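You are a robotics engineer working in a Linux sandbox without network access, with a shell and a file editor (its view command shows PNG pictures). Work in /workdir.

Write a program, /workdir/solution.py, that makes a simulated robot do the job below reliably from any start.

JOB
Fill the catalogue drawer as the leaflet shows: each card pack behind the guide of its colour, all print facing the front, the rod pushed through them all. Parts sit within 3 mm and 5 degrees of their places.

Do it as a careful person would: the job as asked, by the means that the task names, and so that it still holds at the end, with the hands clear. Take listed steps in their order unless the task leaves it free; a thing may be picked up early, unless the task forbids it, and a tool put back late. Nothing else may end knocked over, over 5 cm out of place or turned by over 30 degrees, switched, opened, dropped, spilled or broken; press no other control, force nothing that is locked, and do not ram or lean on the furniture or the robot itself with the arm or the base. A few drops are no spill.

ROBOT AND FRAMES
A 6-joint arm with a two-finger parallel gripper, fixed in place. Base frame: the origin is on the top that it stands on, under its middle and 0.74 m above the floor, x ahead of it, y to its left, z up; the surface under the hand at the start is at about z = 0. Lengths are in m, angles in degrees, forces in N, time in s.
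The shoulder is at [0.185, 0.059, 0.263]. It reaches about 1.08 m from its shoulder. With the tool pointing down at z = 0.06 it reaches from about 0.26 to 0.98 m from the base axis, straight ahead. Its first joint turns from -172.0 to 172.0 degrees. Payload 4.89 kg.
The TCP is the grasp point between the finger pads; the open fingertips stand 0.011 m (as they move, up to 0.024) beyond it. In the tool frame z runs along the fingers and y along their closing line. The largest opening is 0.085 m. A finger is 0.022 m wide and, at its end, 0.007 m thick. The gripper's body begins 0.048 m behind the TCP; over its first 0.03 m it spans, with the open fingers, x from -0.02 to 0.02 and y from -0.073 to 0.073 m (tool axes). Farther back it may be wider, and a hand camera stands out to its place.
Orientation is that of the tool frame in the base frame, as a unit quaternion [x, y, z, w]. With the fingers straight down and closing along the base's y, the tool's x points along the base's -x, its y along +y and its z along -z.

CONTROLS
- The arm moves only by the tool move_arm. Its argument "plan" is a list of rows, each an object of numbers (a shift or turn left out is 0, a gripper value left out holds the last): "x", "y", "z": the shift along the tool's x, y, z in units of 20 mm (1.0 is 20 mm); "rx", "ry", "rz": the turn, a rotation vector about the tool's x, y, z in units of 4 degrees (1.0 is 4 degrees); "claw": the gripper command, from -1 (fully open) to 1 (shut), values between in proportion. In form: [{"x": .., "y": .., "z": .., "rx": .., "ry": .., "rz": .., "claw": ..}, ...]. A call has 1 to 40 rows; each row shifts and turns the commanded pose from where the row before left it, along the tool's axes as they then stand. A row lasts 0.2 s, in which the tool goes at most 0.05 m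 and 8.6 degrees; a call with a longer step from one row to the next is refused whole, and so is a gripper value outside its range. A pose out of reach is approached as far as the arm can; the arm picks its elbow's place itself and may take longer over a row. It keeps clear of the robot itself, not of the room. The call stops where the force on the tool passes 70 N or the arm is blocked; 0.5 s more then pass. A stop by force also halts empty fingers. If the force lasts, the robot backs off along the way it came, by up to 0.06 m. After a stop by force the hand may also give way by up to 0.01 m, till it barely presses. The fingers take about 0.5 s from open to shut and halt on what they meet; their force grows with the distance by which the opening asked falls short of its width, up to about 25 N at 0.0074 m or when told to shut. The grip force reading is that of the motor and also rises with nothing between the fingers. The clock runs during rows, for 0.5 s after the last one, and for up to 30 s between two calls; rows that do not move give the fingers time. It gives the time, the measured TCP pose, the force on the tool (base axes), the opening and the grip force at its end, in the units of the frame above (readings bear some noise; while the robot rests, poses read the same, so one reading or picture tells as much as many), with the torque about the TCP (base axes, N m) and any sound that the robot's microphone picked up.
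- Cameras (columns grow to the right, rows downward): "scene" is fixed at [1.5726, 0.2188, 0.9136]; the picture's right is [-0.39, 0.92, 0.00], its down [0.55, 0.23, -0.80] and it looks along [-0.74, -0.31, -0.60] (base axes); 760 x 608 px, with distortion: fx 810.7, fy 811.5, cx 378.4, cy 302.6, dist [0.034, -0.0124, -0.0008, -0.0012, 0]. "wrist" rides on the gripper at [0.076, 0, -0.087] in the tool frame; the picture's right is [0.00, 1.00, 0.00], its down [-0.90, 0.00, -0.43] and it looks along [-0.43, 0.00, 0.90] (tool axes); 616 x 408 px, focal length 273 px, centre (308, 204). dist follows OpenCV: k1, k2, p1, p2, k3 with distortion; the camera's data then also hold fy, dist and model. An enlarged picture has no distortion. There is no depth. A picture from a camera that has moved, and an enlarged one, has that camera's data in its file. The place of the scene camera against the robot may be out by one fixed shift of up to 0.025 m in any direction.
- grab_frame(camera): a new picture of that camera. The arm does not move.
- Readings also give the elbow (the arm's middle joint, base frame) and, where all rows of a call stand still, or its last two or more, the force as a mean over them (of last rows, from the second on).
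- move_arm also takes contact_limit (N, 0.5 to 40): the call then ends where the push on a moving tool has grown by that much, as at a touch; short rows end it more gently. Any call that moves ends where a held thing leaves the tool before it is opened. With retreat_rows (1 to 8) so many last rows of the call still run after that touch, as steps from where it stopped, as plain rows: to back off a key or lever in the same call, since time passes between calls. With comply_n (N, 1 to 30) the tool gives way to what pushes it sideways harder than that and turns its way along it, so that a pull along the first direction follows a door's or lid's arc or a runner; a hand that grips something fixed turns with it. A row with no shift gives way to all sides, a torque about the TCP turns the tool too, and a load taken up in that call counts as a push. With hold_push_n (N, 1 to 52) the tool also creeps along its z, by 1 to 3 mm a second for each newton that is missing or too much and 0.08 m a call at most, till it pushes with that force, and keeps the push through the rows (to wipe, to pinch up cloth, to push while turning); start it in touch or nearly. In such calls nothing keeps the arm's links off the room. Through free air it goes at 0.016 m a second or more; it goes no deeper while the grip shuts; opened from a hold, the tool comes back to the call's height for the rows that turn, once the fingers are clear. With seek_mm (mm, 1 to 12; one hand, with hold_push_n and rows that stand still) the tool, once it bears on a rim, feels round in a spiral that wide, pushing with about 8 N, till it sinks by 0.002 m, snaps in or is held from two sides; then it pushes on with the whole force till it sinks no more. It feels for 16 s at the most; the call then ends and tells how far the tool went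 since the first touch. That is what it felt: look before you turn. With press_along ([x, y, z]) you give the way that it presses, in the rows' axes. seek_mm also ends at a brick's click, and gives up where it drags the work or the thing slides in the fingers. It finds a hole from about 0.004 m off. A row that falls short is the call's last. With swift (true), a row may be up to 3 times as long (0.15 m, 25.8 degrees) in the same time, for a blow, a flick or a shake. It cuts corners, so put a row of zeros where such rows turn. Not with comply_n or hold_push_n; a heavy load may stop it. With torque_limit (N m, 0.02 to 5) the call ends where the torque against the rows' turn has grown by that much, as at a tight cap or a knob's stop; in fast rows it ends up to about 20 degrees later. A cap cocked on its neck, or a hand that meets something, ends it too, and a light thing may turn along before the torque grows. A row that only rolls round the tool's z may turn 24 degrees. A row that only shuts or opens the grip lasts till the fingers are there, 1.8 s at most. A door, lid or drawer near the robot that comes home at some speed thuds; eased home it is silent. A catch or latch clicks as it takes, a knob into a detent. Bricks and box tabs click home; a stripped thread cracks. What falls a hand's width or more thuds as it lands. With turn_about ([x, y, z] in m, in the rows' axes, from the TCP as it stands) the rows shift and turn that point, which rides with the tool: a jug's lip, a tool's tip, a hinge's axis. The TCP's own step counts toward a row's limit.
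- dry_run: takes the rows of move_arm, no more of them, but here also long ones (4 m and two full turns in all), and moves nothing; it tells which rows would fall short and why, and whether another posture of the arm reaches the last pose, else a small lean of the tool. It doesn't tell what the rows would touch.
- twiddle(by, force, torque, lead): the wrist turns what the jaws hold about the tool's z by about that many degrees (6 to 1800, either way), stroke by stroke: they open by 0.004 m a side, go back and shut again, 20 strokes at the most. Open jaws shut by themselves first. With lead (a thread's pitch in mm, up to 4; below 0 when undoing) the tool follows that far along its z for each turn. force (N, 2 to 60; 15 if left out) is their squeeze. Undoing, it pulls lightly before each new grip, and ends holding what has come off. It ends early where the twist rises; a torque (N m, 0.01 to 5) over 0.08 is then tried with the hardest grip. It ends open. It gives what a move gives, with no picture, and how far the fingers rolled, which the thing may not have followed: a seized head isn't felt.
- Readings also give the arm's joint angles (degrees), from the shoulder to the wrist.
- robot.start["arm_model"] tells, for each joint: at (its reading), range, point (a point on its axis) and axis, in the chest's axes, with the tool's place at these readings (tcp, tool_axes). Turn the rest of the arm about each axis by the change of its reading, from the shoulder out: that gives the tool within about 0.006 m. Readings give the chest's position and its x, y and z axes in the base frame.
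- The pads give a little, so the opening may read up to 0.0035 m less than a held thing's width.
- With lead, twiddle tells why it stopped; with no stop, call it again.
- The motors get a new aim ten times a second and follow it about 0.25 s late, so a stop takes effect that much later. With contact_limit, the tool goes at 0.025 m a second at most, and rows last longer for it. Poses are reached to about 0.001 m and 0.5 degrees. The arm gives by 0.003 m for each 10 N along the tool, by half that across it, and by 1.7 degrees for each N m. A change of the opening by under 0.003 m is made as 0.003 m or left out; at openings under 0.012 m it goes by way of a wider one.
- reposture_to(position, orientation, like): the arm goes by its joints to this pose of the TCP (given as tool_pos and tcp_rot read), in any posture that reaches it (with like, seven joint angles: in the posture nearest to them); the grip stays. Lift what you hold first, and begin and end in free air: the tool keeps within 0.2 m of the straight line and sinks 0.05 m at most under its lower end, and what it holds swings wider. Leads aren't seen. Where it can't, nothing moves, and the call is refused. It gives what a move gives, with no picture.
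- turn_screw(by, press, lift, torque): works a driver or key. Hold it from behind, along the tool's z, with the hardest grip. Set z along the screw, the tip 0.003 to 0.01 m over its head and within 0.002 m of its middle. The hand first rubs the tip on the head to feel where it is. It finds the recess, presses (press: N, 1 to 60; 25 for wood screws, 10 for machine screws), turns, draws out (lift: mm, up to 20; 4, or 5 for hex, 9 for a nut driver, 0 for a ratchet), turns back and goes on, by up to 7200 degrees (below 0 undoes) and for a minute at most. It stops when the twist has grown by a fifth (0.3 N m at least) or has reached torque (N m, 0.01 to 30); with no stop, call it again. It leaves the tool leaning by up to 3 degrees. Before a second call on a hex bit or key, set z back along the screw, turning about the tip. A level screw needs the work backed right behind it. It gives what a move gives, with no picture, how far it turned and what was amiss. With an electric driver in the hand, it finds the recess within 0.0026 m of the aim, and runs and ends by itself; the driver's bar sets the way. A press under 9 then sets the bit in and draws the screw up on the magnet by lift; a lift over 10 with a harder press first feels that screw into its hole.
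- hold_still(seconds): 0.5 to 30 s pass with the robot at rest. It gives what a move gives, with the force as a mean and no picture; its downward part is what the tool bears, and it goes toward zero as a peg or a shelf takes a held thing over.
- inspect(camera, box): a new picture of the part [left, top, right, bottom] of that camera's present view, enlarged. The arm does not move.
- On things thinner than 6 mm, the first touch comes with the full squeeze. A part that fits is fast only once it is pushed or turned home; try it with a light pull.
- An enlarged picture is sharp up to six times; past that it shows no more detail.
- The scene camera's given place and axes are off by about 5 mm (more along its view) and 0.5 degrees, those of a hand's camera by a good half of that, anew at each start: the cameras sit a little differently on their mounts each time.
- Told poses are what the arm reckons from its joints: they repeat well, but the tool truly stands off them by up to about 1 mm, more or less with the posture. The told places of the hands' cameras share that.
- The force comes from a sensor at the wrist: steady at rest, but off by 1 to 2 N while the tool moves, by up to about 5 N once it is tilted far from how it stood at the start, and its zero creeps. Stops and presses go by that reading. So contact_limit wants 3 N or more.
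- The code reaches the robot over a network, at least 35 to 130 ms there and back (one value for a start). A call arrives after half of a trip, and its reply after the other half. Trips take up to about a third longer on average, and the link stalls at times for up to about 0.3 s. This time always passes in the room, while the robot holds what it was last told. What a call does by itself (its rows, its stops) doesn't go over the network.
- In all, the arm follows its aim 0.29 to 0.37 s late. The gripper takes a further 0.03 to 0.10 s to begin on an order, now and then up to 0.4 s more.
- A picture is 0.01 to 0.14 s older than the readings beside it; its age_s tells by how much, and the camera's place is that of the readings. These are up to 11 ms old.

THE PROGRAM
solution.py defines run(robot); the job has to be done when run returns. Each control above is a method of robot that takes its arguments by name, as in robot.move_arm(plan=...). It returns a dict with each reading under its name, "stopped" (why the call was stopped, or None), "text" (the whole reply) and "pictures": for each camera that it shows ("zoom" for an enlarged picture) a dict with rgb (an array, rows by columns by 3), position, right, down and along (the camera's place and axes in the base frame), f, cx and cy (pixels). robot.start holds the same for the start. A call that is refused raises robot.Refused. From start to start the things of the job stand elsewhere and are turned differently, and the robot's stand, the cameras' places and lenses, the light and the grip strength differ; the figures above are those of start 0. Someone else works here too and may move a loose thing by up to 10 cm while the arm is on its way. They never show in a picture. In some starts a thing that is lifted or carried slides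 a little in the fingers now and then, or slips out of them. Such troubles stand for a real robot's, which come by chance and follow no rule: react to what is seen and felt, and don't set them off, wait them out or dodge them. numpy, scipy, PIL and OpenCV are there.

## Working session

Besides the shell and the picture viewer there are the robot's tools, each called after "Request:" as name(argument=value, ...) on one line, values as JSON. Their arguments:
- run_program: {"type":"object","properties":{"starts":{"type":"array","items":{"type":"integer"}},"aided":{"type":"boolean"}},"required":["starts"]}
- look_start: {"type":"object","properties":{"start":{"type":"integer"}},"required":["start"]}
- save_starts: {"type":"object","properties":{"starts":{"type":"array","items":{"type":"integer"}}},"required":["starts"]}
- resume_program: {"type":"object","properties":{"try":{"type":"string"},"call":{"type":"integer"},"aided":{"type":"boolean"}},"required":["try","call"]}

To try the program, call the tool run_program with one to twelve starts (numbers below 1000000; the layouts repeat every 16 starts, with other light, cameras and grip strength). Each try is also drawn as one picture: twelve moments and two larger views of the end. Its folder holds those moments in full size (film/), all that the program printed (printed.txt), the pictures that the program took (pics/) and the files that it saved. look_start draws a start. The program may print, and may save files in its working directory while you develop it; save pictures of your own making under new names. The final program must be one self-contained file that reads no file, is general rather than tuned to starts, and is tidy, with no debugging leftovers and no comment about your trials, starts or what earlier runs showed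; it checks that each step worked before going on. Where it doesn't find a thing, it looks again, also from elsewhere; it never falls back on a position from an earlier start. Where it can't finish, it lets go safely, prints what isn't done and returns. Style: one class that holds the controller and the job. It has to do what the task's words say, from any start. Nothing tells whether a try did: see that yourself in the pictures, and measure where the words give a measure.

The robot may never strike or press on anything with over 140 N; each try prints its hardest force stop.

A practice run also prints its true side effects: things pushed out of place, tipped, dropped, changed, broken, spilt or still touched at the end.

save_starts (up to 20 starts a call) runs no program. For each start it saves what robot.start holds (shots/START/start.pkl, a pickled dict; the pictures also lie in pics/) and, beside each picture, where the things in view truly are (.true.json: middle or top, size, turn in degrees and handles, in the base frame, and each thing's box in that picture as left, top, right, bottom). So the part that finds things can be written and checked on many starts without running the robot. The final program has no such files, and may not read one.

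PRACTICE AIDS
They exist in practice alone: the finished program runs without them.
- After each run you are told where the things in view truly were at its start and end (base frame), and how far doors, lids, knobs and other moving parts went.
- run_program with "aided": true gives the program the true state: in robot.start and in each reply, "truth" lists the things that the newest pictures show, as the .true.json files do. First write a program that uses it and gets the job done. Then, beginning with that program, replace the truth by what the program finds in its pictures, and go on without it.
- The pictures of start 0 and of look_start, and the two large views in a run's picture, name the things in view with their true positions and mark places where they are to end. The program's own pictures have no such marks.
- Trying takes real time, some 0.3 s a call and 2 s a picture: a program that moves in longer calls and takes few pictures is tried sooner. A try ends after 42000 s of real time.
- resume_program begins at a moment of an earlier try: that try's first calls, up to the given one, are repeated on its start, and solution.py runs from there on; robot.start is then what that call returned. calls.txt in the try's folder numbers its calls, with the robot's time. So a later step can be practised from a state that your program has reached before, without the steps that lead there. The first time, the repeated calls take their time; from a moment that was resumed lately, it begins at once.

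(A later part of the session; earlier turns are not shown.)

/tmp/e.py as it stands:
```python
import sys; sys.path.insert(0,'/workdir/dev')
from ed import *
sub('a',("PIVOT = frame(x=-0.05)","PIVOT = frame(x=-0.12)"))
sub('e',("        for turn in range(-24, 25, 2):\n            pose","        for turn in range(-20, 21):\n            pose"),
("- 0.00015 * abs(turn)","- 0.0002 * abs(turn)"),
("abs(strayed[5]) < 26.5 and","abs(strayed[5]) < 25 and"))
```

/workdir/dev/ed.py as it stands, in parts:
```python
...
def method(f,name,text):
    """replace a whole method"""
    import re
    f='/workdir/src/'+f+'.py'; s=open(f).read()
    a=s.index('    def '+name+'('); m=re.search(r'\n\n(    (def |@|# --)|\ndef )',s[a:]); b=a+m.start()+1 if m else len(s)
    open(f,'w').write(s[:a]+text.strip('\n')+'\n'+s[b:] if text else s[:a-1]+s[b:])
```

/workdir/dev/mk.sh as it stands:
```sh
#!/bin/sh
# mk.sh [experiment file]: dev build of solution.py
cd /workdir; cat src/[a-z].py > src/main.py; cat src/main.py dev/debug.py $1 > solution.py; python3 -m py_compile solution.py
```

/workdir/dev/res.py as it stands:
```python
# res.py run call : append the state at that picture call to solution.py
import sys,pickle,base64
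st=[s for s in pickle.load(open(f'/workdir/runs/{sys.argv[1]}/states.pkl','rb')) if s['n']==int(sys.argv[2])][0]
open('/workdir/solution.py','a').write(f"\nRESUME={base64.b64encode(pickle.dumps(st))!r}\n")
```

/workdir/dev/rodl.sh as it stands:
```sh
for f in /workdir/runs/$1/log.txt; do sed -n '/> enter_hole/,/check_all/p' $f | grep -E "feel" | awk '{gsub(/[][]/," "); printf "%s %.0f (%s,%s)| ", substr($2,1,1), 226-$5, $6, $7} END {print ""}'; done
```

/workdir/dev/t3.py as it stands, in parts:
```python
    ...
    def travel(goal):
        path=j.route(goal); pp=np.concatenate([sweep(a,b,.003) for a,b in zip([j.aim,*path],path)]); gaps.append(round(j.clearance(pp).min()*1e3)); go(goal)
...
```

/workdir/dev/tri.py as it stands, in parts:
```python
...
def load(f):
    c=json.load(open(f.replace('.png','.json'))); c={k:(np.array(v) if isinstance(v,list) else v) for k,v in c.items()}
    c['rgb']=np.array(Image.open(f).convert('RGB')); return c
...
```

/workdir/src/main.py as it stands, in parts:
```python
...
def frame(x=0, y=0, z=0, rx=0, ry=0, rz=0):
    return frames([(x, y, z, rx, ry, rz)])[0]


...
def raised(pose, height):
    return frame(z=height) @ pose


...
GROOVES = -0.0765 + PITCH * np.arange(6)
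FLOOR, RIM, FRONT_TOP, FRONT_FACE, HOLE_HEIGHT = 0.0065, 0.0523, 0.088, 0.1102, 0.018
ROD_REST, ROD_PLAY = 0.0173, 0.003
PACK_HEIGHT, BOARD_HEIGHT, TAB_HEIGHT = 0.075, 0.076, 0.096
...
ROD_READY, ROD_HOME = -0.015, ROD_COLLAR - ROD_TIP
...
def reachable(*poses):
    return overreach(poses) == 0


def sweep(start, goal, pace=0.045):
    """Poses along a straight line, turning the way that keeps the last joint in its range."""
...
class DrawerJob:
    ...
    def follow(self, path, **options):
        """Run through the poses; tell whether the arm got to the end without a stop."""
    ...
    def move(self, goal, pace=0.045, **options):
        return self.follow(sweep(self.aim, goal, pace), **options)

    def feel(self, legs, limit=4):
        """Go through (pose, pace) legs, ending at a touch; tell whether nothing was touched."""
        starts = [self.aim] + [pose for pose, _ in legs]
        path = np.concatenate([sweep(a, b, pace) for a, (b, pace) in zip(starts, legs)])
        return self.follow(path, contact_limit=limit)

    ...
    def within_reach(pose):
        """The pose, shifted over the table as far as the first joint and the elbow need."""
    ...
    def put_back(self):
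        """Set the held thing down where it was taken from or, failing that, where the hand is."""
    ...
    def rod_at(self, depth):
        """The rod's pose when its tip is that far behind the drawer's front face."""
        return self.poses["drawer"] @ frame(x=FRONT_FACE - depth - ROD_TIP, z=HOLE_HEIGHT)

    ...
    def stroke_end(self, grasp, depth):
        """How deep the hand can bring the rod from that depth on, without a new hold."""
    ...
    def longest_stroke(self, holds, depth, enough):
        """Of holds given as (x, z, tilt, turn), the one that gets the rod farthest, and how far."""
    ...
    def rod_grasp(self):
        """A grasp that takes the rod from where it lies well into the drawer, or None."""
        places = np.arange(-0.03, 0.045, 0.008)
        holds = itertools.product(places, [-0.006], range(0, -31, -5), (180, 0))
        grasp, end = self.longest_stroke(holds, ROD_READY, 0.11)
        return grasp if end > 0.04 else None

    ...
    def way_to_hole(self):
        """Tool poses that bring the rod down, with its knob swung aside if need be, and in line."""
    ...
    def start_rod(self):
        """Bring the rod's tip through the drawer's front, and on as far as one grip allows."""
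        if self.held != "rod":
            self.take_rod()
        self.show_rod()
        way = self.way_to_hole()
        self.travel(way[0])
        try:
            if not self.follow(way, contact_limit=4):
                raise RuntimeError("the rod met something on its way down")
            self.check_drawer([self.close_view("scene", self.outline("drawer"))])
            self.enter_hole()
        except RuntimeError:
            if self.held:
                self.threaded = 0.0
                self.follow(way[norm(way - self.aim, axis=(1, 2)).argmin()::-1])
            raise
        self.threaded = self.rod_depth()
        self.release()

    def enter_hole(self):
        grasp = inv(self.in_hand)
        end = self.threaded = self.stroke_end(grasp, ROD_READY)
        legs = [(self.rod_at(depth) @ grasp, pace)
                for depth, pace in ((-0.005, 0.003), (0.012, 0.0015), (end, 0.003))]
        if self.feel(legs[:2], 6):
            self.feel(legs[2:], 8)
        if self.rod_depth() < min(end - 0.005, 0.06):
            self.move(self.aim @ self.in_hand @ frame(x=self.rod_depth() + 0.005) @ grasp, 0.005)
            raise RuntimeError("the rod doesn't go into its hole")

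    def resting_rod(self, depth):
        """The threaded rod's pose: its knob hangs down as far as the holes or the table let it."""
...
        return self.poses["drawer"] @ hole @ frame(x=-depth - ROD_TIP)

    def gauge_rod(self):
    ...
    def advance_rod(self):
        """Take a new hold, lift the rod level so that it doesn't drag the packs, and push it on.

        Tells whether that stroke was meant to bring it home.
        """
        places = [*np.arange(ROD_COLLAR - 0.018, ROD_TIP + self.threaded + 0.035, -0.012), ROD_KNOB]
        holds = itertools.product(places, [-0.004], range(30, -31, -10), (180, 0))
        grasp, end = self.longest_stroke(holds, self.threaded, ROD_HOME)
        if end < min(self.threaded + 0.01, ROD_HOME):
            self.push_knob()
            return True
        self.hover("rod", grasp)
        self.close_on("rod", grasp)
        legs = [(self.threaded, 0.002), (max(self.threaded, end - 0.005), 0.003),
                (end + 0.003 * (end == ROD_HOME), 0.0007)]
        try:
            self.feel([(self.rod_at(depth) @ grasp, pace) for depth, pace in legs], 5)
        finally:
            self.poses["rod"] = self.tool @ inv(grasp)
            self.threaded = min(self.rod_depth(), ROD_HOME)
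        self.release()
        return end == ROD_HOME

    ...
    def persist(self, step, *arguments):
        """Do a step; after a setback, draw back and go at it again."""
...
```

Request:
resume_program(try="064_start165", call=399, aided=true)

```text
start 165: the program ran to its end; ended at 804 s after 65 calls; force stops 0; side effects: cd rod is still touched; picture: runs/065_start165/film.png
truly, at the start (base frame, m): catalogue drawer middle [0.486, -0.33, 0.044], turned 175.0 degrees; green card pack middle [0.752, -0.359, 0.038], turned -179.0 degrees; green guide board middle [0.102, -0.348, 0.053], turned 178.0 degrees; pink card pack middle [0.828, -0.147, 0.038], turned -17.0 degrees; pink guide board middle [0.263, -0.324, 0.053], turned 178.0 degrees; yellow card pack middle [0.736, -0.412, 0.038], turned 174.0 degrees; yellow guide board middle [0.261, -0.384, 0.053], turned 178.0 degrees; blue card pack middle [0.888, -0.5, 0.038], turned -178.0 degrees; blue guide board middle [0.103, -0.318, 0.053], turned 178.0 degrees; white card pack middle [0.717, -0.241, 0.038], turned 36.0 degrees; white guide board middle [0.101, -0.378, 0.053], turned 178.0 degrees; orange card pack middle [0.897, -0.324, 0.038], turned 13.0 degrees; orange guide board middle [0.262, -0.354, 0.053], turned 178.0 degrees; brass drawer rod middle [0.369, -0.134, 0.022], turned 158.0 degrees; slotted stand middle [0.182, -0.351, 0.011], turned 178.0 degrees; leaflet middle [0.483, -0.601, 0.133], turned -179.0 degrees
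truly, at the end (base frame, m): catalogue drawer middle [0.483, -0.309, 0.044], turned 167.0 degrees; green card pack middle [0.413, -0.293, 0.044], turned -103.0 degrees; green guide board middle [0.397, -0.289, 0.054], turned -103.0 degrees; pink card pack middle [0.445, -0.301, 0.044], turned -103.0 degrees; pink guide board middle [0.429, -0.297, 0.054], turned -103.0 degrees; yellow card pack middle [0.478, -0.308, 0.044], turned -103.0 degrees; yellow guide board middle [0.461, -0.304, 0.054], turned -103.0 degrees; blue card pack middle [0.509, -0.316, 0.044], turned -103.0 degrees; blue guide board middle [0.494, -0.311, 0.054], turned -103.0 degrees; white card pack middle [0.542, -0.323, 0.044], turned -103.0 degrees; white guide board middle [0.525, -0.32, 0.054], turned -103.0 degrees; orange card pack middle [0.574, -0.33, 0.044], turned -103.0 degrees; orange guide board middle [0.557, -0.328, 0.054], turned -103.0 degrees; brass drawer rod middle [0.248, -0.255, 0.02], turned 167.0 degrees; slotted stand middle [0.182, -0.351, 0.011], turned 178.0 degrees; rod cradle middle [0.35, -0.127, 0.013], turned 158.0 degrees
end -0.015 [9. 9. 9. 9. 9. 9. 9. 9. 9. 9. 9. 9.]
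T4.5 [ 0.8 -4.1] | T3.6 [ 0.7 -3.1] | T4.1 [ 0.6 -1.3] | T3.2 [ 1.2 -0. ] | F-0.1 [0.6 1.9] | F0.0 [0.1 3.1] | F-0.1 [0.5 5.4]
T3.0 [-0.8 -3.9] | T4.2 [-1.2 -1.9] | T5.0 [-1.2 -0.8] | T3.6 [-0.8 -0. ] | F0.0 [-1.4  2.3] | F0.1 [-1.3  3.4] | F0.0 [-1.3  4.6]
F0.1 [ 1.9 -4. ] | F0.4 [ 1.3 -2.8] | T3.0 [ 1.2 -1.4] | T3.7 [ 1.8 -0.1] | T4.9 [1.1 1.8] | F0.3 [1.5 3.2] | F0.3 [1.5 4.5]
```

```bash
cd /workdir && for f in runs/05[05]*/log.txt runs/064*/log.txt; do grep -B1 "^HOLD rod" $f | head -1 | sed -E 's/measure rod pics \[[^]]*\]//; s/tilt.*//' ; done
```

```text
 match 0.89 moved [ 0.95 -0.57  0.01 -0.    0.47 -0.07] ERR [ 0.8 -1.1  0.6] yaw 0.3 
 match 0.88 moved [ 0.73 -0.08  1.71 -0.   -0.64  0.19] ERR [ 0.  -0.2  0.9] yaw -0.0 
 match 0.92 moved [ 0.71  0.15  1.88 -0.    0.29  0.37] ERR [-0.6  0.1  0.3] yaw 0.8 
 match 0.90 moved [ 0.56  0.38 -0.84  0.   -0.01  0.16] ERR [-1.3 -1.1  0.9] yaw -0.2 
 match 0.91 moved [ 0.02 -0.04  0.72  0.   -0.04  0.06] ERR [-0.4 -0.2  0.6] yaw -0.2 
 match 0.86 moved [ 0.34  0.09  1.31 -0.   -0.21  0.06] ERR [0.1 0.6 1.2] yaw 0.2 
 match 0.91 moved [ 0.45 -0.31  1.85 -0.   -0.28 -0.1 ] ERR [-0.8  1.2  1.1] yaw -0.3 
 match 0.91 moved [ 0.56 -0.17  0.72  0.   -0.06  0.02] ERR [-0.1  0.   0.9] yaw 0.2 
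 match 0.93 moved [ 1.2   0.09  0.71 -0.   -0.19 -0.02] ERR [ 0.4 -0.7 -0.2] yaw 0.5 
 match 0.92 moved [ 0.14 -0.08 -0.26 -0.   -0.17 -0.  ] ERR [0.9 0.7 1. ] yaw 0.6 
 match 0.94 moved [0.59 0.19 1.83 0.   2.79 0.02] ERR [ 0.5 -0.1 -0. ] yaw 0.2 
 match 0.85 moved [ 0.5  -0.14  0.78  0.    0.3  -0.04] ERR [0.2 1.  0.2] yaw 0.5 
 match 0.90 moved [-0.13 -0.14  0.47  0.   -0.03  0.19] ERR [-0.5 -0.1  1.1] yaw -0.3 
 match 0.92 moved [-1.61  0.41  2.41  0.   -0.06  0.23] ERR [-0.3 -0.   1.6] yaw 0.2 
 match 0.92 moved [ 0.25 -0.1   0.39 -0.    0.04 -0.32] ERR [-0.2  0.1  0.3] yaw 0.2 
 match 0.85 moved [-0.51 -0.14  0.18  0.    0.11  0.04] ERR [0.7 0.7 1.1] yaw -0.3 
```

```bash
cd /workdir && python3 - <<'E'
import pickle,glob,numpy as np
for d in sorted(glob.glob('runs/055_*')+glob.glob('runs/064_*')):
    S=pickle.load(open(d+'/states.pkl','rb')); p=None; out=[]
    for s in S:
        t=s['T'].get('rod')
        if t and t!=p: out.append(f"{s['n']}{'H' if s['held']=='rod' else ''} z{t['centre'][2]*1e3:.0f} t{t['tilt']} {np.diff(t['foot_top_z'])[0]*1e3:.0f}")
        p=t
    print(d[5:],t['size'],' | '.join(out))
E
```

```text
055_start161 [0.252, 0.016, 0.016] 4 z22 t15 19 | 379H z140 t15 21 | 384H z17 t15 22 | 391 z16 t15 28 | 405 z18 t15 24 | 418 z17 t15 22 | 431 z17 t15 19
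055_start162 [0.252, 0.016, 0.016] 4 z22 t15 19 | 343H z141 t15 20 | 348H z17 t15 21 | 355 z15 t15 32 | 368 z17 t15 25 | 381 z18 t15 24 | 394 z17 t15 22 | 407 z17 t15 19
055_start163 [0.252, 0.016, 0.016] 4 z22 t15 19 | 359H z138 t14 19 | 364H z20 t13 20 | 371 z14 t12 32 | 385 z17 t15 19
055_start165 [0.252, 0.016, 0.016] 4 z22 t15 19 | 361H z139 t15 20 | 366H z17 t16 37 | 375 z16 t15 27 | 389 z17 t15 20 | 402 z17 t15 19
055_start167 [0.252, 0.016, 0.016] 4 z22 t15 19 | 479H z139 t15 22 | 484H z17 t15 20 | 491 z15 t15 32 | 505 z17 t15 19
055_start168 [0.252, 0.016, 0.016] 4 z22 t15 19 | 341H z140 t15 20 | 346H z17 t15 20 | 353 z16 t15 29 | 367 z17 t15 19
055_start169 [0.252, 0.016, 0.016] 4 z22 t15 19 | 351H z139 t15 21 | 356H z18 t15 19 | 363 z17 t15 27 | 377 z17 t15 19
055_start171 [0.252, 0.016, 0.016] 4 z22 t15 19 | 353H z141 t15 19 | 354H z141 t15 20 | 355H z141 t15 19 | 358H z18 t15 20 | 365 z17 t15 26 | 379 z17 t15 19
055_start172 [0.252, 0.016, 0.016] 4 z22 t15 19 | 376H z139 t14 21 | 381H z19 t14 20 | 388 z14 t15 32 | 402 z17 t15 19
055_start173 [0.252, 0.016, 0.016] 4 z22 t15 19 | 435H z141 t15 32 | 440H z17 t15 20 | 447 z16 t15 27 | 461 z17 t15 19
055_start174 [0.252, 0.016, 0.016] 4 z22 t15 19
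055_start175 [0.252, 0.016, 0.016] 4 z22 t15 19 | 351H z140 t15 20 | 356H z18 t15 20 | 363 z16 t15 29 | 376 z18 t15 24 | 389 z17 t15 20 | 402 z17 t15 19
064_start163 [0.252, 0.016, 0.016] 4 z22 t15 19 | 375H z139 t15 20 | 380H z19 t15 19 | 387 z14 t12 32 | 401 z17 t15 19
064_start165 [0.252, 0.016, 0.016] 4 z22 t15 19 | 394H z140 t15 21 | 399H z17 t15 33 | 405 z12 t11 27 | 419 z17 t15 26 | 433 z17 t15 21 | 446 z17 t15 19
064_start172 [0.252, 0.016, 0.016] 4 z22 t15 19 | 375H z140 t14 20 | 380H z17 t14 20 | 387 z14 t12 32 | 401 z17 t15 19
064_start175 [0.252, 0.016, 0.016] 4 z22 t15 19 | 353H z139 t15 21 | 355H z139 t15 21 | 358H z17 t15 20 | 365 z16 t15 29 | 378 z18 t15 24 | 391 z17 t15 20 | 404 z17 t15 19
```

```bash
cd /workdir && python3 - <<'E'
import sys,pickle; sys.path.insert(0,'dev'); from ed import *
st=pickle.load(open('shots/0/start.pkl','rb')); m=st['arm_model']; print([ (j['range']) for j in (m['joints'] if 'joints' in m else m)])
sub('e',("end = self.threaded = self.stroke_end(grasp, ROD_READY)","end = self.threaded = self.stroke_end(grasp, 0.012)"),
("        self.travel(way[0])\n","        self.travel(self.within_reach(way[0]))\n"),
("if not self.follow(way, contact_limit=4):","if not self.follow(np.r_[sweep(self.aim, way[0], 0.005), way], contact_limit=4):"),
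("self.longest_stroke(holds, ROD_READY, 0.11)","self.longest_stroke(holds, ROD_READY - 0.003, 0.11)"))
E
python3 dev/t3.py; cat > dev/x17.py <<'E'
def experiment(job):
    job.persist(job.thread_rod); job.persist(job.check_all); print(len(job.seated))
E
dev/mk.sh dev/x17.py; python3 dev/res.py 064_start165 385
```

```text
0 0 [(2, 5, -1), 78, (58, 0, -1), 156, (124, 0, -1), 222, (124, -10, -1), 226] [26, 26, ('way', 5), 34, 32, 14] 5.3
1 -5 [(-14, 0, -1), 84, (82, 0, -1), 180, (124, -10, -1), 226] [31, 26, ('way', 7), 35, 32] 4.2
2 -13 [(42, 20, 1), 72, (124, 20, 1), 153, (82, 0, -1), 180, (124, 0, -1), 222, (124, -10, -1), 226] [22, 23, ('way', 4), 23, 35, 32, 14] 3.9
3 13 [(34, 25, 1), 57, (124, -10, -1), 226] [6, 24, ('way', 7), 30] 4.3
4 -6 [(2, 5, -1), 78, (82, 0, -1), 180, (124, -10, -1), 226] [20, 26, ('way', 3), 35, 32] 3.8
5 -9 [(18, 0, -1), 114, (124, 0, -1), 222, (124, -10, -1), 226] [21, 26, ('way', 7), 32, 14] 5.3
6 0 [(42, 20, 1), 72, (124, 20, 1), 153, (124, 0, -1), 222, (124, -10, -1), 226] [23, 26, ('way', 7), 30, 32, 14] 3.7
7 -4 [(42, 20, 1), 72, (124, -10, -1), 226] [11, 25, ('way', 7), 12] 4.2
8 2 [(-14, 0, -1), 84, (124, -10, -1), 226] [23, 26, ('way', 7), 31] 4.5
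9 -11 [(26, 5, -1), 102, (124, -10, -1), 226] [38, 26, ('way', 7), 31] 4.5
10 0 [(2, 5, -1), 78, (82, 0, -1), 180, (124, -10, -1), 226] [22, 26, ('way', 7), 35, 32] 4.1
11 -5 [(18, 0, -1), 114, (124, -10, -1), 226] [7, 26, ('way', 7), 24] 6.5
12 -17 [(34, 20, 1), 63, (82, 0, -1), 180, (124, -10, -1), 226] [13, 26, ('way', 7), 35, 32] 3.5
13 -10 [(10, 0, -1), 108, (124, -10, -1), 226] [27, 26, ('way', 7), 31] 4.1
14 -4 [(18, 0, -1), 114, (124, 0, -1), 222, (124, -10, -1), 226] [25, 26, ('way', 7), 32, 14] 4.1
15 -15 [(42, 15, 1), 78, (70, 0, -1), 168, (124, 0, -1), 222, (124, -10, -1), 226] [21, 26, ('way', 7), 35, 32, 14] 4.4Traceback (most recent call last):
  File "<stdin>", line 2, in <module>
TypeError: string indices must be integers, not 'str'
```

Request:
resume_program(try="064_start165", call=385, aided=true)

```text
start 165: the program ran to its end; ended at 888 s after 99 calls; force stops 0; side effects: none; picture: runs/066_start165/film.png
truly, at the start (base frame, m): catalogue drawer middle [0.486, -0.33, 0.044], turned 175.0 degrees; green card pack middle [0.752, -0.359, 0.038], turned -179.0 degrees; green guide board middle [0.102, -0.348, 0.053], turned 178.0 degrees; pink card pack middle [0.828, -0.147, 0.038], turned -17.0 degrees; pink guide board middle [0.263, -0.324, 0.053], turned 178.0 degrees; yellow card pack middle [0.736, -0.412, 0.038], turned 174.0 degrees; yellow guide board middle [0.261, -0.384, 0.053], turned 178.0 degrees; blue card pack middle [0.888, -0.5, 0.038], turned -178.0 degrees; blue guide board middle [0.103, -0.318, 0.053], turned 178.0 degrees; white card pack middle [0.717, -0.241, 0.038], turned 36.0 degrees; white guide board middle [0.101, -0.378, 0.053], turned 178.0 degrees; orange card pack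 middle [0.897, -0.324, 0.038], turned 13.0 degrees; orange guide board middle [0.262, -0.354, 0.053], turned 178.0 degrees; brass drawer rod middle [0.369, -0.134, 0.022], turned 158.0 degrees; slotted stand middle [0.182, -0.351, 0.011], turned 178.0 degrees; leaflet middle [0.483, -0.601, 0.133], turned -179.0 degrees
truly, at the end (base frame, m): catalogue drawer middle [0.483, -0.309, 0.044], turned 167.0 degrees; green card pack middle [0.413, -0.293, 0.044], turned -103.0 degrees; green guide board middle [0.397, -0.289, 0.054], turned -103.0 degrees; pink card pack middle [0.445, -0.301, 0.044], turned -103.0 degrees; pink guide board middle [0.429, -0.297, 0.054], turned -103.0 degrees; yellow card pack middle [0.478, -0.308, 0.044], turned -103.0 degrees; yellow guide board middle [0.461, -0.304, 0.054], turned -103.0 degrees; blue card pack middle [0.509, -0.316, 0.044], turned -103.0 degrees; blue guide board middle [0.494, -0.311, 0.054], turned -103.0 degrees; white card pack middle [0.542, -0.323, 0.044], turned -103.0 degrees; white guide board middle [0.525, -0.32, 0.054], turned -103.0 degrees; orange card pack middle [0.574, -0.33, 0.044], turned -103.0 degrees; orange guide board middle [0.557, -0.328, 0.054], turned -103.0 degrees; rod cradle middle [0.35, -0.126, 0.013], turned 158.0 degrees; leaflet middle [0.483, -0.601, 0.133], turned -179.0 degrees; slotted stand middle [0.182, -0.351, 0.011], turned 178.0 degrees
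Trying again: the rod doesn't go into its hole.
Trying again: the rod doesn't go into its hole.
Trying again: the rod doesn't go into its hole.
13
```

```bash
cd /workdir && sh dev/rodl.sh '066_*'; grep -E "^HOLD|^SITS .* pack" runs/066_*/log.txt | cut -c1-100
```

```text
F -0 (0.05,-0.34)| F -1 (0.83,-0.63)| F -0 (0.24,0.65)| T 10 (0.17,0.92)| T 59 (-0.01,1.61)| T 164 (-0.02,1.61)| F 225 (-0.05,0.79)| 
HOLD rod tool in part [-18.83  -0.38 -15.74  -0.02   0.03   0.03] vs seat [ -9.87  -1.74 123.62   0.
HOLD rod tool in part [-16.32  -0.05 -17.82  -0.05  -6.69  -0.09] vs seat [-10.23  -0.12 122.44  -8.
HOLD rod tool in part [-16.37   0.03 -17.81  -0.05  -6.77   0.  ] vs seat [ -9.35  -0.62 122.85  -0.
HOLD rod tool in part [-15.22   0.23 -17.26  -0.05  -9.79  -0.03] vs seat [-10.53  -0.47 124.29  -4.
SITS orange pack True [-0.46  0.88 -0.24  0.82  0.18  0.32]
SITS white pack True [-0.31  0.78  0.52  0.27 -0.07 -0.09]
SITS blue pack True [ 0.73 -0.62  0.13 -0.07  0.23  0.04]
SITS yellow pack True [ 0.01  0.18 -0.13  0.32  0.16  0.27]
SITS pink pack True [ 0.53 -0.55  0.2  -0.99  0.1  -0.2 ]
SITS green pack True [ 0.1  -0.87 -0.07 -1.34  0.18 -0.38]
```

```bash
cd /workdir && python3 - <<'E'
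import sys; sys.path.insert(0,'dev'); from ed import *
sub('a',("0.1102, 0.018\n","0.1102, 0.0185\n"))
sub('e',("self.longest_stroke(holds, ROD_READY, 0.11)","self.longest_stroke(holds, ROD_READY - 0.003, 0.11)"),
('''            self.feel([(self.rod_at(depth) @ grasp, pace) for depth, pace in legs], 5)
''','''            self.feel([(raised(self.rod_at(depth), -0.0005) @ grasp, pace)
                       for depth, pace in legs], 5)
'''),
('''        way = self.way_to_hole()
''','''        way = self.way_to_hole()
        if not reachable(way[0]):
            self.put_back()
            raise RuntimeError("the rod has slid too far in the fingers")
'''))
method('e','enter_hole','''
    def enter_hole(self):
        """Push the rod in; if it has tipped in the fingers, feel for the hole and just start it."""
        grasp = inv(self.in_hand)
        fingers = frame(x=grasp[0, 3])
        end = self.threaded = self.stroke_end(grasp, 0.012)
        for droop in (0, 1, -1, 2, -2, 3, 4, 5, 6, 7):
            hold = fingers @ frame(ry=-droop) @ inv(fingers) @ grasp
            legs = [(self.rod_at(depth) @ hold, pace)
                    for depth, pace in ((-0.006, 0.003), (0.012, 0.0015), (end, 0.003))]
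            if self.feel(legs[:2], 6):
                self.feel(legs[2:], 8)
                return
            self.move(*legs[0])
            end = min(end, 0.022)
        raise RuntimeError("the rod doesn't go into its hole")
''')
E
python3 dev/t3.py | cut -c1-150; dev/mk.sh dev/x17.py; python3 dev/res.py 064_start165 385
```

```text
0 0 [(2, 5, -1), 78, (58, 0, -1), 156, (124, 0, -1), 222, (124, -10, -1), 226] [26, 27, ('way', 5), 34, 32, 14] 4.8
1 -5 [(10, 5, -1), 87, (82, 0, -1), 180, (124, -10, -1), 226] [22, 26, ('way', 7), 35, 32] 4.0
2 -13 [(42, 20, 1), 72, (124, 20, 1), 153, (82, 0, -1), 180, (124, 0, -1), 222, (124, -10, -1), 226] [22, 23, ('way', 4), 23, 35, 32, 14] 3.5
3 13 [(34, 25, 1), 57, (124, -10, -1), 226] [6, 24, ('way', 7), 30] 3.9
4 -6 [(2, 5, -1), 78, (82, 0, -1), 180, (124, -10, -1), 226] [20, 27, ('way', 4), 35, 32] 3.4
5 -9 [(18, 0, -1), 117, (124, 0, -1), 222, (124, -10, -1), 226] [21, 27, ('way', 7), 32, 14] 4.6
6 0 [(42, 20, 1), 72, (124, 20, 1), 153, (124, 0, -1), 222, (124, -10, -1), 226] [23, 26, ('way', 7), 30, 32, 14] 3.2
7 -4 [(42, 20, 1), 72, (124, -10, -1), 226] [11, 25, ('way', 7), 12] 3.7
8 2 [(10, 5, -1), 87, (124, -10, -1), 226] [26, 26, ('way', 7), 31] 4.0
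9 -11 [(26, 5, -1), 102, (124, -10, -1), 226] [38, 26, ('way', 7), 31] 4.4
10 0 [(2, 5, -1), 78, (82, 0, -1), 180, (124, -10, -1), 226] [22, 27, ('way', 7), 35, 32] 3.7
11 -5 [(18, 0, -1), 117, (124, -10, -1), 226] [7, 26, ('way', 7), 26] 6.6
12 -17 [(34, 20, 1), 63, (82, 0, -1), 180, (124, -10, -1), 226] [13, 26, ('way', 7), 35, 32] 3.5
13 -10 [(34, 5, -1), 111, (124, -10, -1), 226] [20, 26, ('way', 7), 31] 4.1
14 -4 [(18, 0, -1), 117, (124, 0, -1), 222, (124, -10, -1), 226] [25, 26, ('way', 7), 32, 14] 3.9
15 -15 [(42, 15, 1), 78, (70, 0, -1), 168, (124, 0, -1), 222, (124, -10, -1), 226] [21, 26, ('way', 7), 35, 32, 14] 4.2
```

Request:
resume_program(try="064_start165", call=385, aided=true)

```text
start 165: the program ran to its end; ended at 792 s after 66 calls; force stops 0; side effects: none; picture: runs/067_start165/film.png
truly, at the start (base frame, m): catalogue drawer middle [0.486, -0.33, 0.044], turned 175.0 degrees; green card pack middle [0.752, -0.359, 0.038], turned -179.0 degrees; green guide board middle [0.102, -0.348, 0.053], turned 178.0 degrees; pink card pack middle [0.828, -0.147, 0.038], turned -17.0 degrees; pink guide board middle [0.263, -0.324, 0.053], turned 178.0 degrees; yellow card pack middle [0.736, -0.412, 0.038], turned 174.0 degrees; yellow guide board middle [0.261, -0.384, 0.053], turned 178.0 degrees; blue card pack middle [0.888, -0.5, 0.038], turned -178.0 degrees; blue guide board middle [0.103, -0.318, 0.053], turned 178.0 degrees; white card pack middle [0.717, -0.241, 0.038], turned 36.0 degrees; white guide board middle [0.101, -0.378, 0.053], turned 178.0 degrees; orange card pack middle [0.897, -0.324, 0.038], turned 13.0 degrees; orange guide board middle [0.262, -0.354, 0.053], turned 178.0 degrees; brass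 drawer rod middle [0.369, -0.134, 0.022], turned 158.0 degrees; slotted stand middle [0.182, -0.351, 0.011], turned 178.0 degrees; leaflet middle [0.483, -0.601, 0.133], turned -179.0 degrees
truly, at the end (base frame, m): catalogue drawer middle [0.483, -0.309, 0.044], turned 167.0 degrees; green card pack middle [0.413, -0.293, 0.044], turned -103.0 degrees; green guide board middle [0.397, -0.289, 0.054], turned -103.0 degrees; pink card pack middle [0.445, -0.301, 0.044], turned -103.0 degrees; pink guide board middle [0.429, -0.297, 0.054], turned -103.0 degrees; yellow card pack middle [0.477, -0.308, 0.044], turned -103.0 degrees; yellow guide board middle [0.462, -0.304, 0.054], turned -103.0 degrees; blue card pack middle [0.509, -0.316, 0.044], turned -103.0 degrees; blue guide board middle [0.494, -0.311, 0.054], turned -103.0 degrees; white card pack middle [0.542, -0.323, 0.044], turned -103.0 degrees; white guide board middle [0.525, -0.32, 0.054], turned -103.0 degrees; orange card pack middle [0.574, -0.33, 0.044], turned -103.0 degrees; orange guide board middle [0.557, -0.328, 0.054], turned -103.0 degrees; rod cradle middle [0.35, -0.127, 0.013], turned 158.0 degrees; leaflet middle [0.483, -0.601, 0.133], turned -179.0 degrees; slotted stand middle [0.182, -0.351, 0.011], turned 178.0 degrees
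13
```

```bash
cd /workdir && sh dev/rodl.sh '067_*'; grep -E "^HOLD|^CLOSE|^SITS .* pack" runs/067_*/log.txt | cut -c1-100
```

```text
T 12 (0.88,-0.46)| T 108 (0.4,0.56)| T 220 (-0.13,0.32)| F 225 (-0.57,0.51)| 
CLOSE rod [34.  0. -6.] along [ 0.09  0.   -1.  ] dir -1.0
HOLD rod tool in part [-33.1    0.36 -14.47  -0.01  -4.95  -0.05] vs seat [ -9.29  -1.09 124.25  -0.
CLOSE rod [124.   0.  -4.] along [ 0.  0. -1.] dir -1.0
CLOSE rod [124.   0.  -4.] along [-0.17  0.   -0.98] dir -1.0
SITS orange pack True [-0.6   0.57 -0.43  0.66  0.09  0.39]
SITS white pack True [-0.62  0.52  0.23  0.11  0.01 -0.13]
SITS blue pack True [ 0.54 -0.85 -0.09 -0.12  0.19  0.1 ]
SITS yellow pack True [-0.18 -0.19 -0.04 -0.01 -0.02  0.54]
SITS pink pack True [ 0.48 -0.6  -0.19 -0.75  0.03 -0.2 ]
SITS green pack True [ 0.19 -0.69 -0.17 -0.95 -0.01 -0.18]
```

```bash
cd /workdir && ls && ls dev && cat dev/mk.sh && wc -l src/*.py && ls runs | tail -8
```

```text
__pycache__
dev
pics
runs
shots
solution.py
src
src_v28
src_v38
src_v41
src_v52
src_v54
start0
b.sh
base0.py
d2.py
debug.py
drops.py
ed.py
fall.py
fall.sh
fallen.pkl
fit0.py
gs.py
leaf.py
leaflets.json
lg.sh
mk.sh
mont.py
mover.py
off.py
offs.py
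r1.py
r2.py
r3.py
r4.py
r5.py
r6.py
r7.py
res.py
rodfall.py
rodl.sh
rods.pkl
rodtilt.py
t.py
t3.py
t4.py
tr.sh
tri.py
truth.py
turns.py
when.py
x1.py
x10.py
x11.py
x12.py
x13.py
x14.py
x15.py
x16.py
x17.py
x2.py
x3.py
x4.py
x5.py
x6.py
x7.py
x8.py
x9.py
#!/bin/sh
# mk.sh [experiment file]: dev build of solution.py
cd /workdir; cat src/[a-z].py > src/main.py; cat src/main.py dev/debug.py $1 > solution.py; python3 -m py_compile solution.py
   786 src/a.py
   256 src/b.py
   230 src/c.py
   137 src/d.py
   294 src/e.py
  1703 src/main.py
  3406 total
063_start174
064_start163
064_start165
064_start172
064_start175
065_start165
066_start165
067_start165
```

```bash
cd /workdir && cat src/e.py
```

```text
    # ------------------------------------------------------------------------------ the rod

    def rod_at(self, depth):
        """The rod's pose when its tip is that far behind the drawer's front face."""
        return self.poses["drawer"] @ frame(x=FRONT_FACE - depth - ROD_TIP, z=HOLE_HEIGHT)

    def rod_depth(self):
        return FRONT_FACE - apply(inv(self.poses["drawer"]) @ self.poses["rod"], (ROD_TIP, 0, 0))[0]

    def stroke_end(self, grasp, depth):
        """How deep the hand can bring the rod from that depth on, without a new hold."""
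        depths = np.r_[np.arange(depth, ROD_HOME, 0.003), ROD_HOME]
        poses = np.array([self.rod_at(each) @ grasp for each in depths])
        gaps = self.clearance(poses, ["rod"], width_at("rod", grasp) + 0.005, bare=True)
        free = gaps > np.clip(gaps[0] - 0.0005, 0.0015 if depth > 0 else 0.004, 0.004)
        free &= apply(inv(self.poses["drawer"]), poses[:, :3, 3])[:, 0] > FRONT_FACE + 0.027
        return depths[max(np.cumprod(free).sum() - 1, 0)] if reachable(poses[0]) else depth

    def longest_stroke(self, holds, depth, enough):
        """Of holds given as (x, z, tilt, turn), the one that gets the rod farthest, and how far."""
        holds = [hold for hold in holds if self.can_take("rod", pinch(*hold))]
        if not holds:
            return None, depth
        ends = [self.stroke_end(pinch(*hold), depth) for hold in holds]
        best = np.argmax([(end if end < enough else enough + 0.01) - 0.0003 * abs(hold[2])
                          for hold, end in zip(holds, ends)])
        return pinch(*holds[best]), ends[best]

    def rod_grasp(self):
        """A grasp that takes the rod from where it lies well into the drawer, or None."""
        places = np.arange(-0.03, 0.045, 0.008)
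        holds = itertools.product(places, [-0.006], range(0, -31, -5), (180, 0))
        grasp, end = self.longest_stroke(holds, ROD_READY - 0.003, 0.11)
        return grasp if end > 0.04 else None

    def turn_for_rod(self):
        """The least turn of the drawer that leaves the rod room in front of it once it is full."""
        known, drawer, options = self.poses, self.poses["drawer"], []
        lane = np.array([(FRONT_FACE + x, 0, HOLE_HEIGHT) for x in np.arange(0.02, 0.27, 0.01)])
        sides = SHAPES["drawer"].starts[::4, :3]
        for turn in range(-20, 21):
            pose = drawer @ PIVOT @ frame(rz=turn) @ inv(PIVOT)
            strayed = between(drawer @ inv(self.drawer_pushed), pose)
            ahead = self.room(apply(pose, lane), ["table", "drawer", *SEATS]).min()
            beside = self.room(apply(pose, sides), ["table", "drawer", *self.seated]).min()
            if turn == 0:
                options.append((min(ahead, 0.033) + 0.003, turn, pose))
            elif abs(strayed[5]) < 25 and norm(strayed[:2]) < 0.04 and beside > 0.004:
                options.append((min(ahead, 0.033) - 0.0002 * abs(turn), turn, pose))
        try:
            for _, turn, pose in sorted(options, key=lambda option: -option[0]):
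                self.poses = {**known, "drawer": pose, **{key: pose @ SEATS[key] for key in PARTS}}
                if self.rod_grasp() is not None:
                    return turn
            raise RuntimeError("there is no room for the rod in front of the drawer")
        finally:
            self.poses = known

    def turn_drawer(self, turn):
        """Swing the drawer's front aside by pushing on the end of its front board."""
        side = -np.sign(turn)
        touch = frame(y=side * 0.088) @ pinch(FRONT_FACE - 0.008, FRONT_TOP - 0.018, turn=-90)
        ready = self.poses["drawer"] @ frame(y=side * 0.007) @ touch
        self.grip(0)
        self.travel(raised(ready, 0.05))
        arc = [self.poses["drawer"] @ PIVOT @ frame(rz=angle) @ inv(PIVOT) @ touch
               for angle in np.linspace(0, turn, 5)]
        if self.feel([(ready, 0.008)]):
            self.feel([(pose, 0.004) for pose in arc], 25)
            self.poses["drawer"] = level(self.aim @ inv(touch))
            self.move(self.poses["drawer"] @ frame(y=side * 0.007) @ touch)
        self.lift(0.09)

    def clear_way(self):
        self.locate_drawer()
        for _ in range(5):
            turn, before = self.turn_for_rod(), self.poses["drawer"]
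            if turn == 0:
                return
            self.turn_drawer(turn)
            self.locate_drawer()
            self.drawer_pushed = self.drawer_pushed @ inv(before) @ self.poses["drawer"]
        raise RuntimeError("there is no room for the rod in front of the drawer")

    def plan_ahead(self):
        """Make room for the rod while the drawer is empty, as packs creep when it is pushed."""
        try:
            self.locate_guides()
            self.locate_rod()
            self.clear_way()
        except RuntimeError as trouble:
            print(f"Left for later: {trouble}.")
            self.rise(0.23)

    def return_rod(self):
        """Lay a fallen rod back into its cradle, where the fingers can reach well round it."""
        rest = max(level(self.poses["cradle"]) @ ROD_IN_CRADLE,
                   key=lambda pose: pose[:3, 0] @ self.poses["rod"][:3, 0])
        places, depths = (0.05, 0.03, 0.005, -0.02, 0.118, -0.08), (0.006, 0.0025, 0.0005)
        for tilt, x, depth, turn in itertools.product((0, -8, -16), places, depths, (0, 180)):
            grasp = pinch(x, -depth, tilt, turn)
            if self.can_take("rod", grasp) and reachable(rest @ grasp, raised(rest @ grasp, 0.05)):
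                self.carry("rod", grasp, rest)
                return self.locate_rod()
        self.drag_clear("rod")

    def take_rod(self):
        if not self.locate_rod() and self.rod_grasp() is None:
            self.return_rod()
        self.clear_way()
        self.pick("rod", self.rod_grasp(), IN_SLOT)
        heights = np.arange(0.012, 0.05, 0.002)
        gaps = self.clearance(np.array([raised(self.aim, z) for z in heights]))
        self.lift(heights[gaps.argmax()])

    def show_rod(self):
        """Hold the rod over the drawer, across the scene camera's view, and measure it there."""
        place = self.find("drawer")[:2, 3]
        across = heading(self.lenses["scene"].told)
        options = [frame(*place, 0.14, rz=across + turn) @ inv(self.in_hand) for turn in (0, 180)]
        self.travel(max(options, key=lambda pose: (reachable(pose), -len(sweep(self.aim, pose)))))
        self.check_hold()

    def way_to_hole(self):
        """Tool poses that bring the rod down, with its knob swung aside if need be, and in line."""
        grasp, ready, ways = inv(self.in_hand), self.rod_at(ROD_READY), []
        for swing in range(-24, 25, 2):
            beside = ready @ frame(ROD_TIP, 0, 0.005, rz=swing) @ frame(-ROD_TIP) @ grasp
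            ways.append(np.r_[sweep(raised(beside, 0.11), beside, 0.005),
                              sweep(beside, ready @ grasp, 0.005)])
        return min(ways, key=lambda way: overreach(way) + 0.02 * len(way)
                   + (np.maximum(1 - self.clearance(way) / 0.02, 0) ** 3).sum())

    def start_rod(self):
        """Bring the rod's tip through the drawer's front, and on as far as one grip allows."""
        if self.held != "rod":
            self.take_rod()
        self.show_rod()
        way = self.way_to_hole()
        if not reachable(way[0]):
            self.put_back()
            raise RuntimeError("the rod has slid too far in the fingers")
        self.travel(way[0])
        try:
            if not self.follow(way, contact_limit=4):
                raise RuntimeError("the rod met something on its way down")
            self.check_drawer([self.close_view("scene", self.outline("drawer"))])
            self.enter_hole()
        except RuntimeError:
            if self.held:
                self.threaded = 0.0
                self.follow(way[norm(way - self.aim, axis=(1, 2)).argmin()::-1])
            raise
        self.threaded = self.rod_depth()
        self.release()

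    def enter_hole(self):
        """Push the rod in; if it has tipped in the fingers, feel for the hole and just start it."""
        grasp = inv(self.in_hand)
        fingers = frame(x=grasp[0, 3])
        end = self.threaded = self.stroke_end(grasp, 0.012)
        for droop in (0, 1, -1, 2, -2, 3, 4, 5, 6, 7):
            hold = fingers @ frame(ry=-droop) @ inv(fingers) @ grasp
            legs = [(self.rod_at(depth) @ hold, pace)
                    for depth, pace in ((-0.006, 0.003), (0.012, 0.0015), (end, 0.003))]
            if self.feel(legs[:2], 6):
                self.feel(legs[2:], 8)
                return
            self.move(*legs[0])
            end = min(end, 0.022)
        raise RuntimeError("the rod doesn't go into its hole")

    def resting_rod(self, depth):
        """The threaded rod's pose: its knob hangs down as far as the holes or the table let it."""
        sag = np.degrees(min(ROD_PLAY / max(depth - 0.008, 0.008), 0.0092 / (0.25 - depth)))
        hole = frame(FRONT_FACE, 0, ROD_REST, ry=sag if depth < 0.175 else 0)
        return self.poses["drawer"] @ hole @ frame(x=-depth - ROD_TIP)

    def gauge_rod(self):
        """Measure how deep the rod is in: about where it was left or, failing that, anywhere."""
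        if "drawer" not in self.poses:
            self.locate_drawer()
        for depths in ([self.threaded], np.linspace(0.015, ROD_HOME, 15)):
            guess = self.poses["rod"] = self.resting_rod(depths[0])
            outside = boxes_mm((1000 * (ROD_TIP + depths[0]), 130, -20, 20, 0, 9))[0]
            views = [self.look_at(apply(guess, corners(outside)), guess[:3, :3] @ (0.05, y, 0.24))
                     for y in (-0.06, 0.06)]
            self.check_drawer([self.close_view("scene", self.outline("drawer"))])
            if self.refit(views, "rod", IN_HOLE, *map(self.resting_rod, depths)):
                self.threaded = min(self.rod_depth(), ROD_HOME)
                self.poses["rod"] = self.resting_rod(self.threaded)
                return
        self.threaded = 0.0
        self.lose("rod")

    def push_knob(self):
        """Where there is no room to hold the rod, push on its end with the fingers shut."""
        self.grip(0)
        first, last = self.poses["rod"] @ frame(x=0.005), self.resting_rod(ROD_HOME + 0.003)
        touches = [pinch(ROD_KNOB + 0.013, -0.003, tilt, turn)
                   for tilt in (10, 0, -10, -20) for turn in (180, 0)]
        for share, touch in itertools.product((1, 0.6, 0.3), touches):
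            path = sweep(first @ touch, last @ touch, 0.0015)
            path = path[:int(share * len(path))]
            above = raised(path[0], 0.04)
            if reachable(above, *path) and self.clearance(path, ["rod"]).min() > 0.002:
                self.travel(above)
                if self.feel([(path[0], 0.005)]):
                    self.follow(path, contact_limit=5)
                    self.poses["rod"] = self.tool @ inv(touch)
                    self.threaded = min(self.rod_depth(), ROD_HOME)
                    self.move(self.poses["rod"] @ frame(x=0.003) @ touch)
                return self.lift(0.12)
        raise RuntimeError("there is no room to push the rod")

    def advance_rod(self):
        """Take a new hold, lift the rod level so that it doesn't drag the packs, and push it on.

        Tells whether that stroke was meant to bring it home.
        """
        places = [*np.arange(ROD_COLLAR - 0.018, ROD_TIP + self.threaded + 0.035, -0.012), ROD_KNOB]
        holds = itertools.product(places, [-0.004], range(30, -31, -10), (180, 0))
        grasp, end = self.longest_stroke(holds, self.threaded, ROD_HOME)
        if end < min(self.threaded + 0.01, ROD_HOME):
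            self.push_knob()
            return True
        self.hover("rod", grasp)
        self.close_on("rod", grasp)
        legs = [(self.threaded, 0.002), (max(self.threaded, end - 0.005), 0.003),
                (end + 0.003 * (end == ROD_HOME), 0.0007)]
        try:
            self.feel([(raised(self.rod_at(depth), -0.0005) @ grasp, pace)
                       for depth, pace in legs], 5)
        finally:
            self.poses["rod"] = self.tool @ inv(grasp)
            self.threaded = min(self.rod_depth(), ROD_HOME)
        self.release()
        return end == ROD_HOME

    def thread_rod(self):
        if self.threaded <= 0:
            self.start_rod()
        self.gauge_rod()
        for _ in range(8):
            last_stroke = self.advance_rod()
            self.gauge_rod()
            if last_stroke and self.threaded > ROD_HOME - 0.002:
                self.seated.append("rod")
                return
        raise RuntimeError("the rod doesn't go all the way in")

    # ------------------------------------------------------------------------------ the job

    def persist(self, step, *arguments):
        """Do a step; after a setback, draw back and go at it again."""
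        for tries_left in range(4, -1, -1):
            try:
                return step(*arguments)
            except RuntimeError as trouble:
                if not tries_left:
                    raise
                print(f"Trying again: {trouble}.")
                self.rise(0.23)

    def check_all(self):
        views = self.locate_drawer() + [self.close_view("scene", self.outline("drawer"))]
        self.seated = ["rod"] + [name for name in PARTS if self.sits_right(views, name)]

    def let_go(self):
        try:
            if self.held:
                self.put_back()
            self.rise(0.23)
        except (RuntimeError, self.robot.Refused) as trouble:
            print(f"While letting go: {trouble}.")

    def run(self):
        try:
            self.persist(self.get_bearings)
            self.plan_ahead()
            for name in PARTS:
                self.persist(self.file_part, name)
            self.persist(self.thread_rod)
            self.persist(self.check_all)
        except (RuntimeError, self.robot.Refused) as trouble:
            print(f"Stopping: {trouble}.")
            self.let_go()
        missing = [name for name in (*PARTS, "rod") if name not in self.seated]
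        print(f"Not in place: {', '.join(missing)}." if missing else "The drawer is filled.")


def run(robot):
    DrawerJob(robot).run()
```

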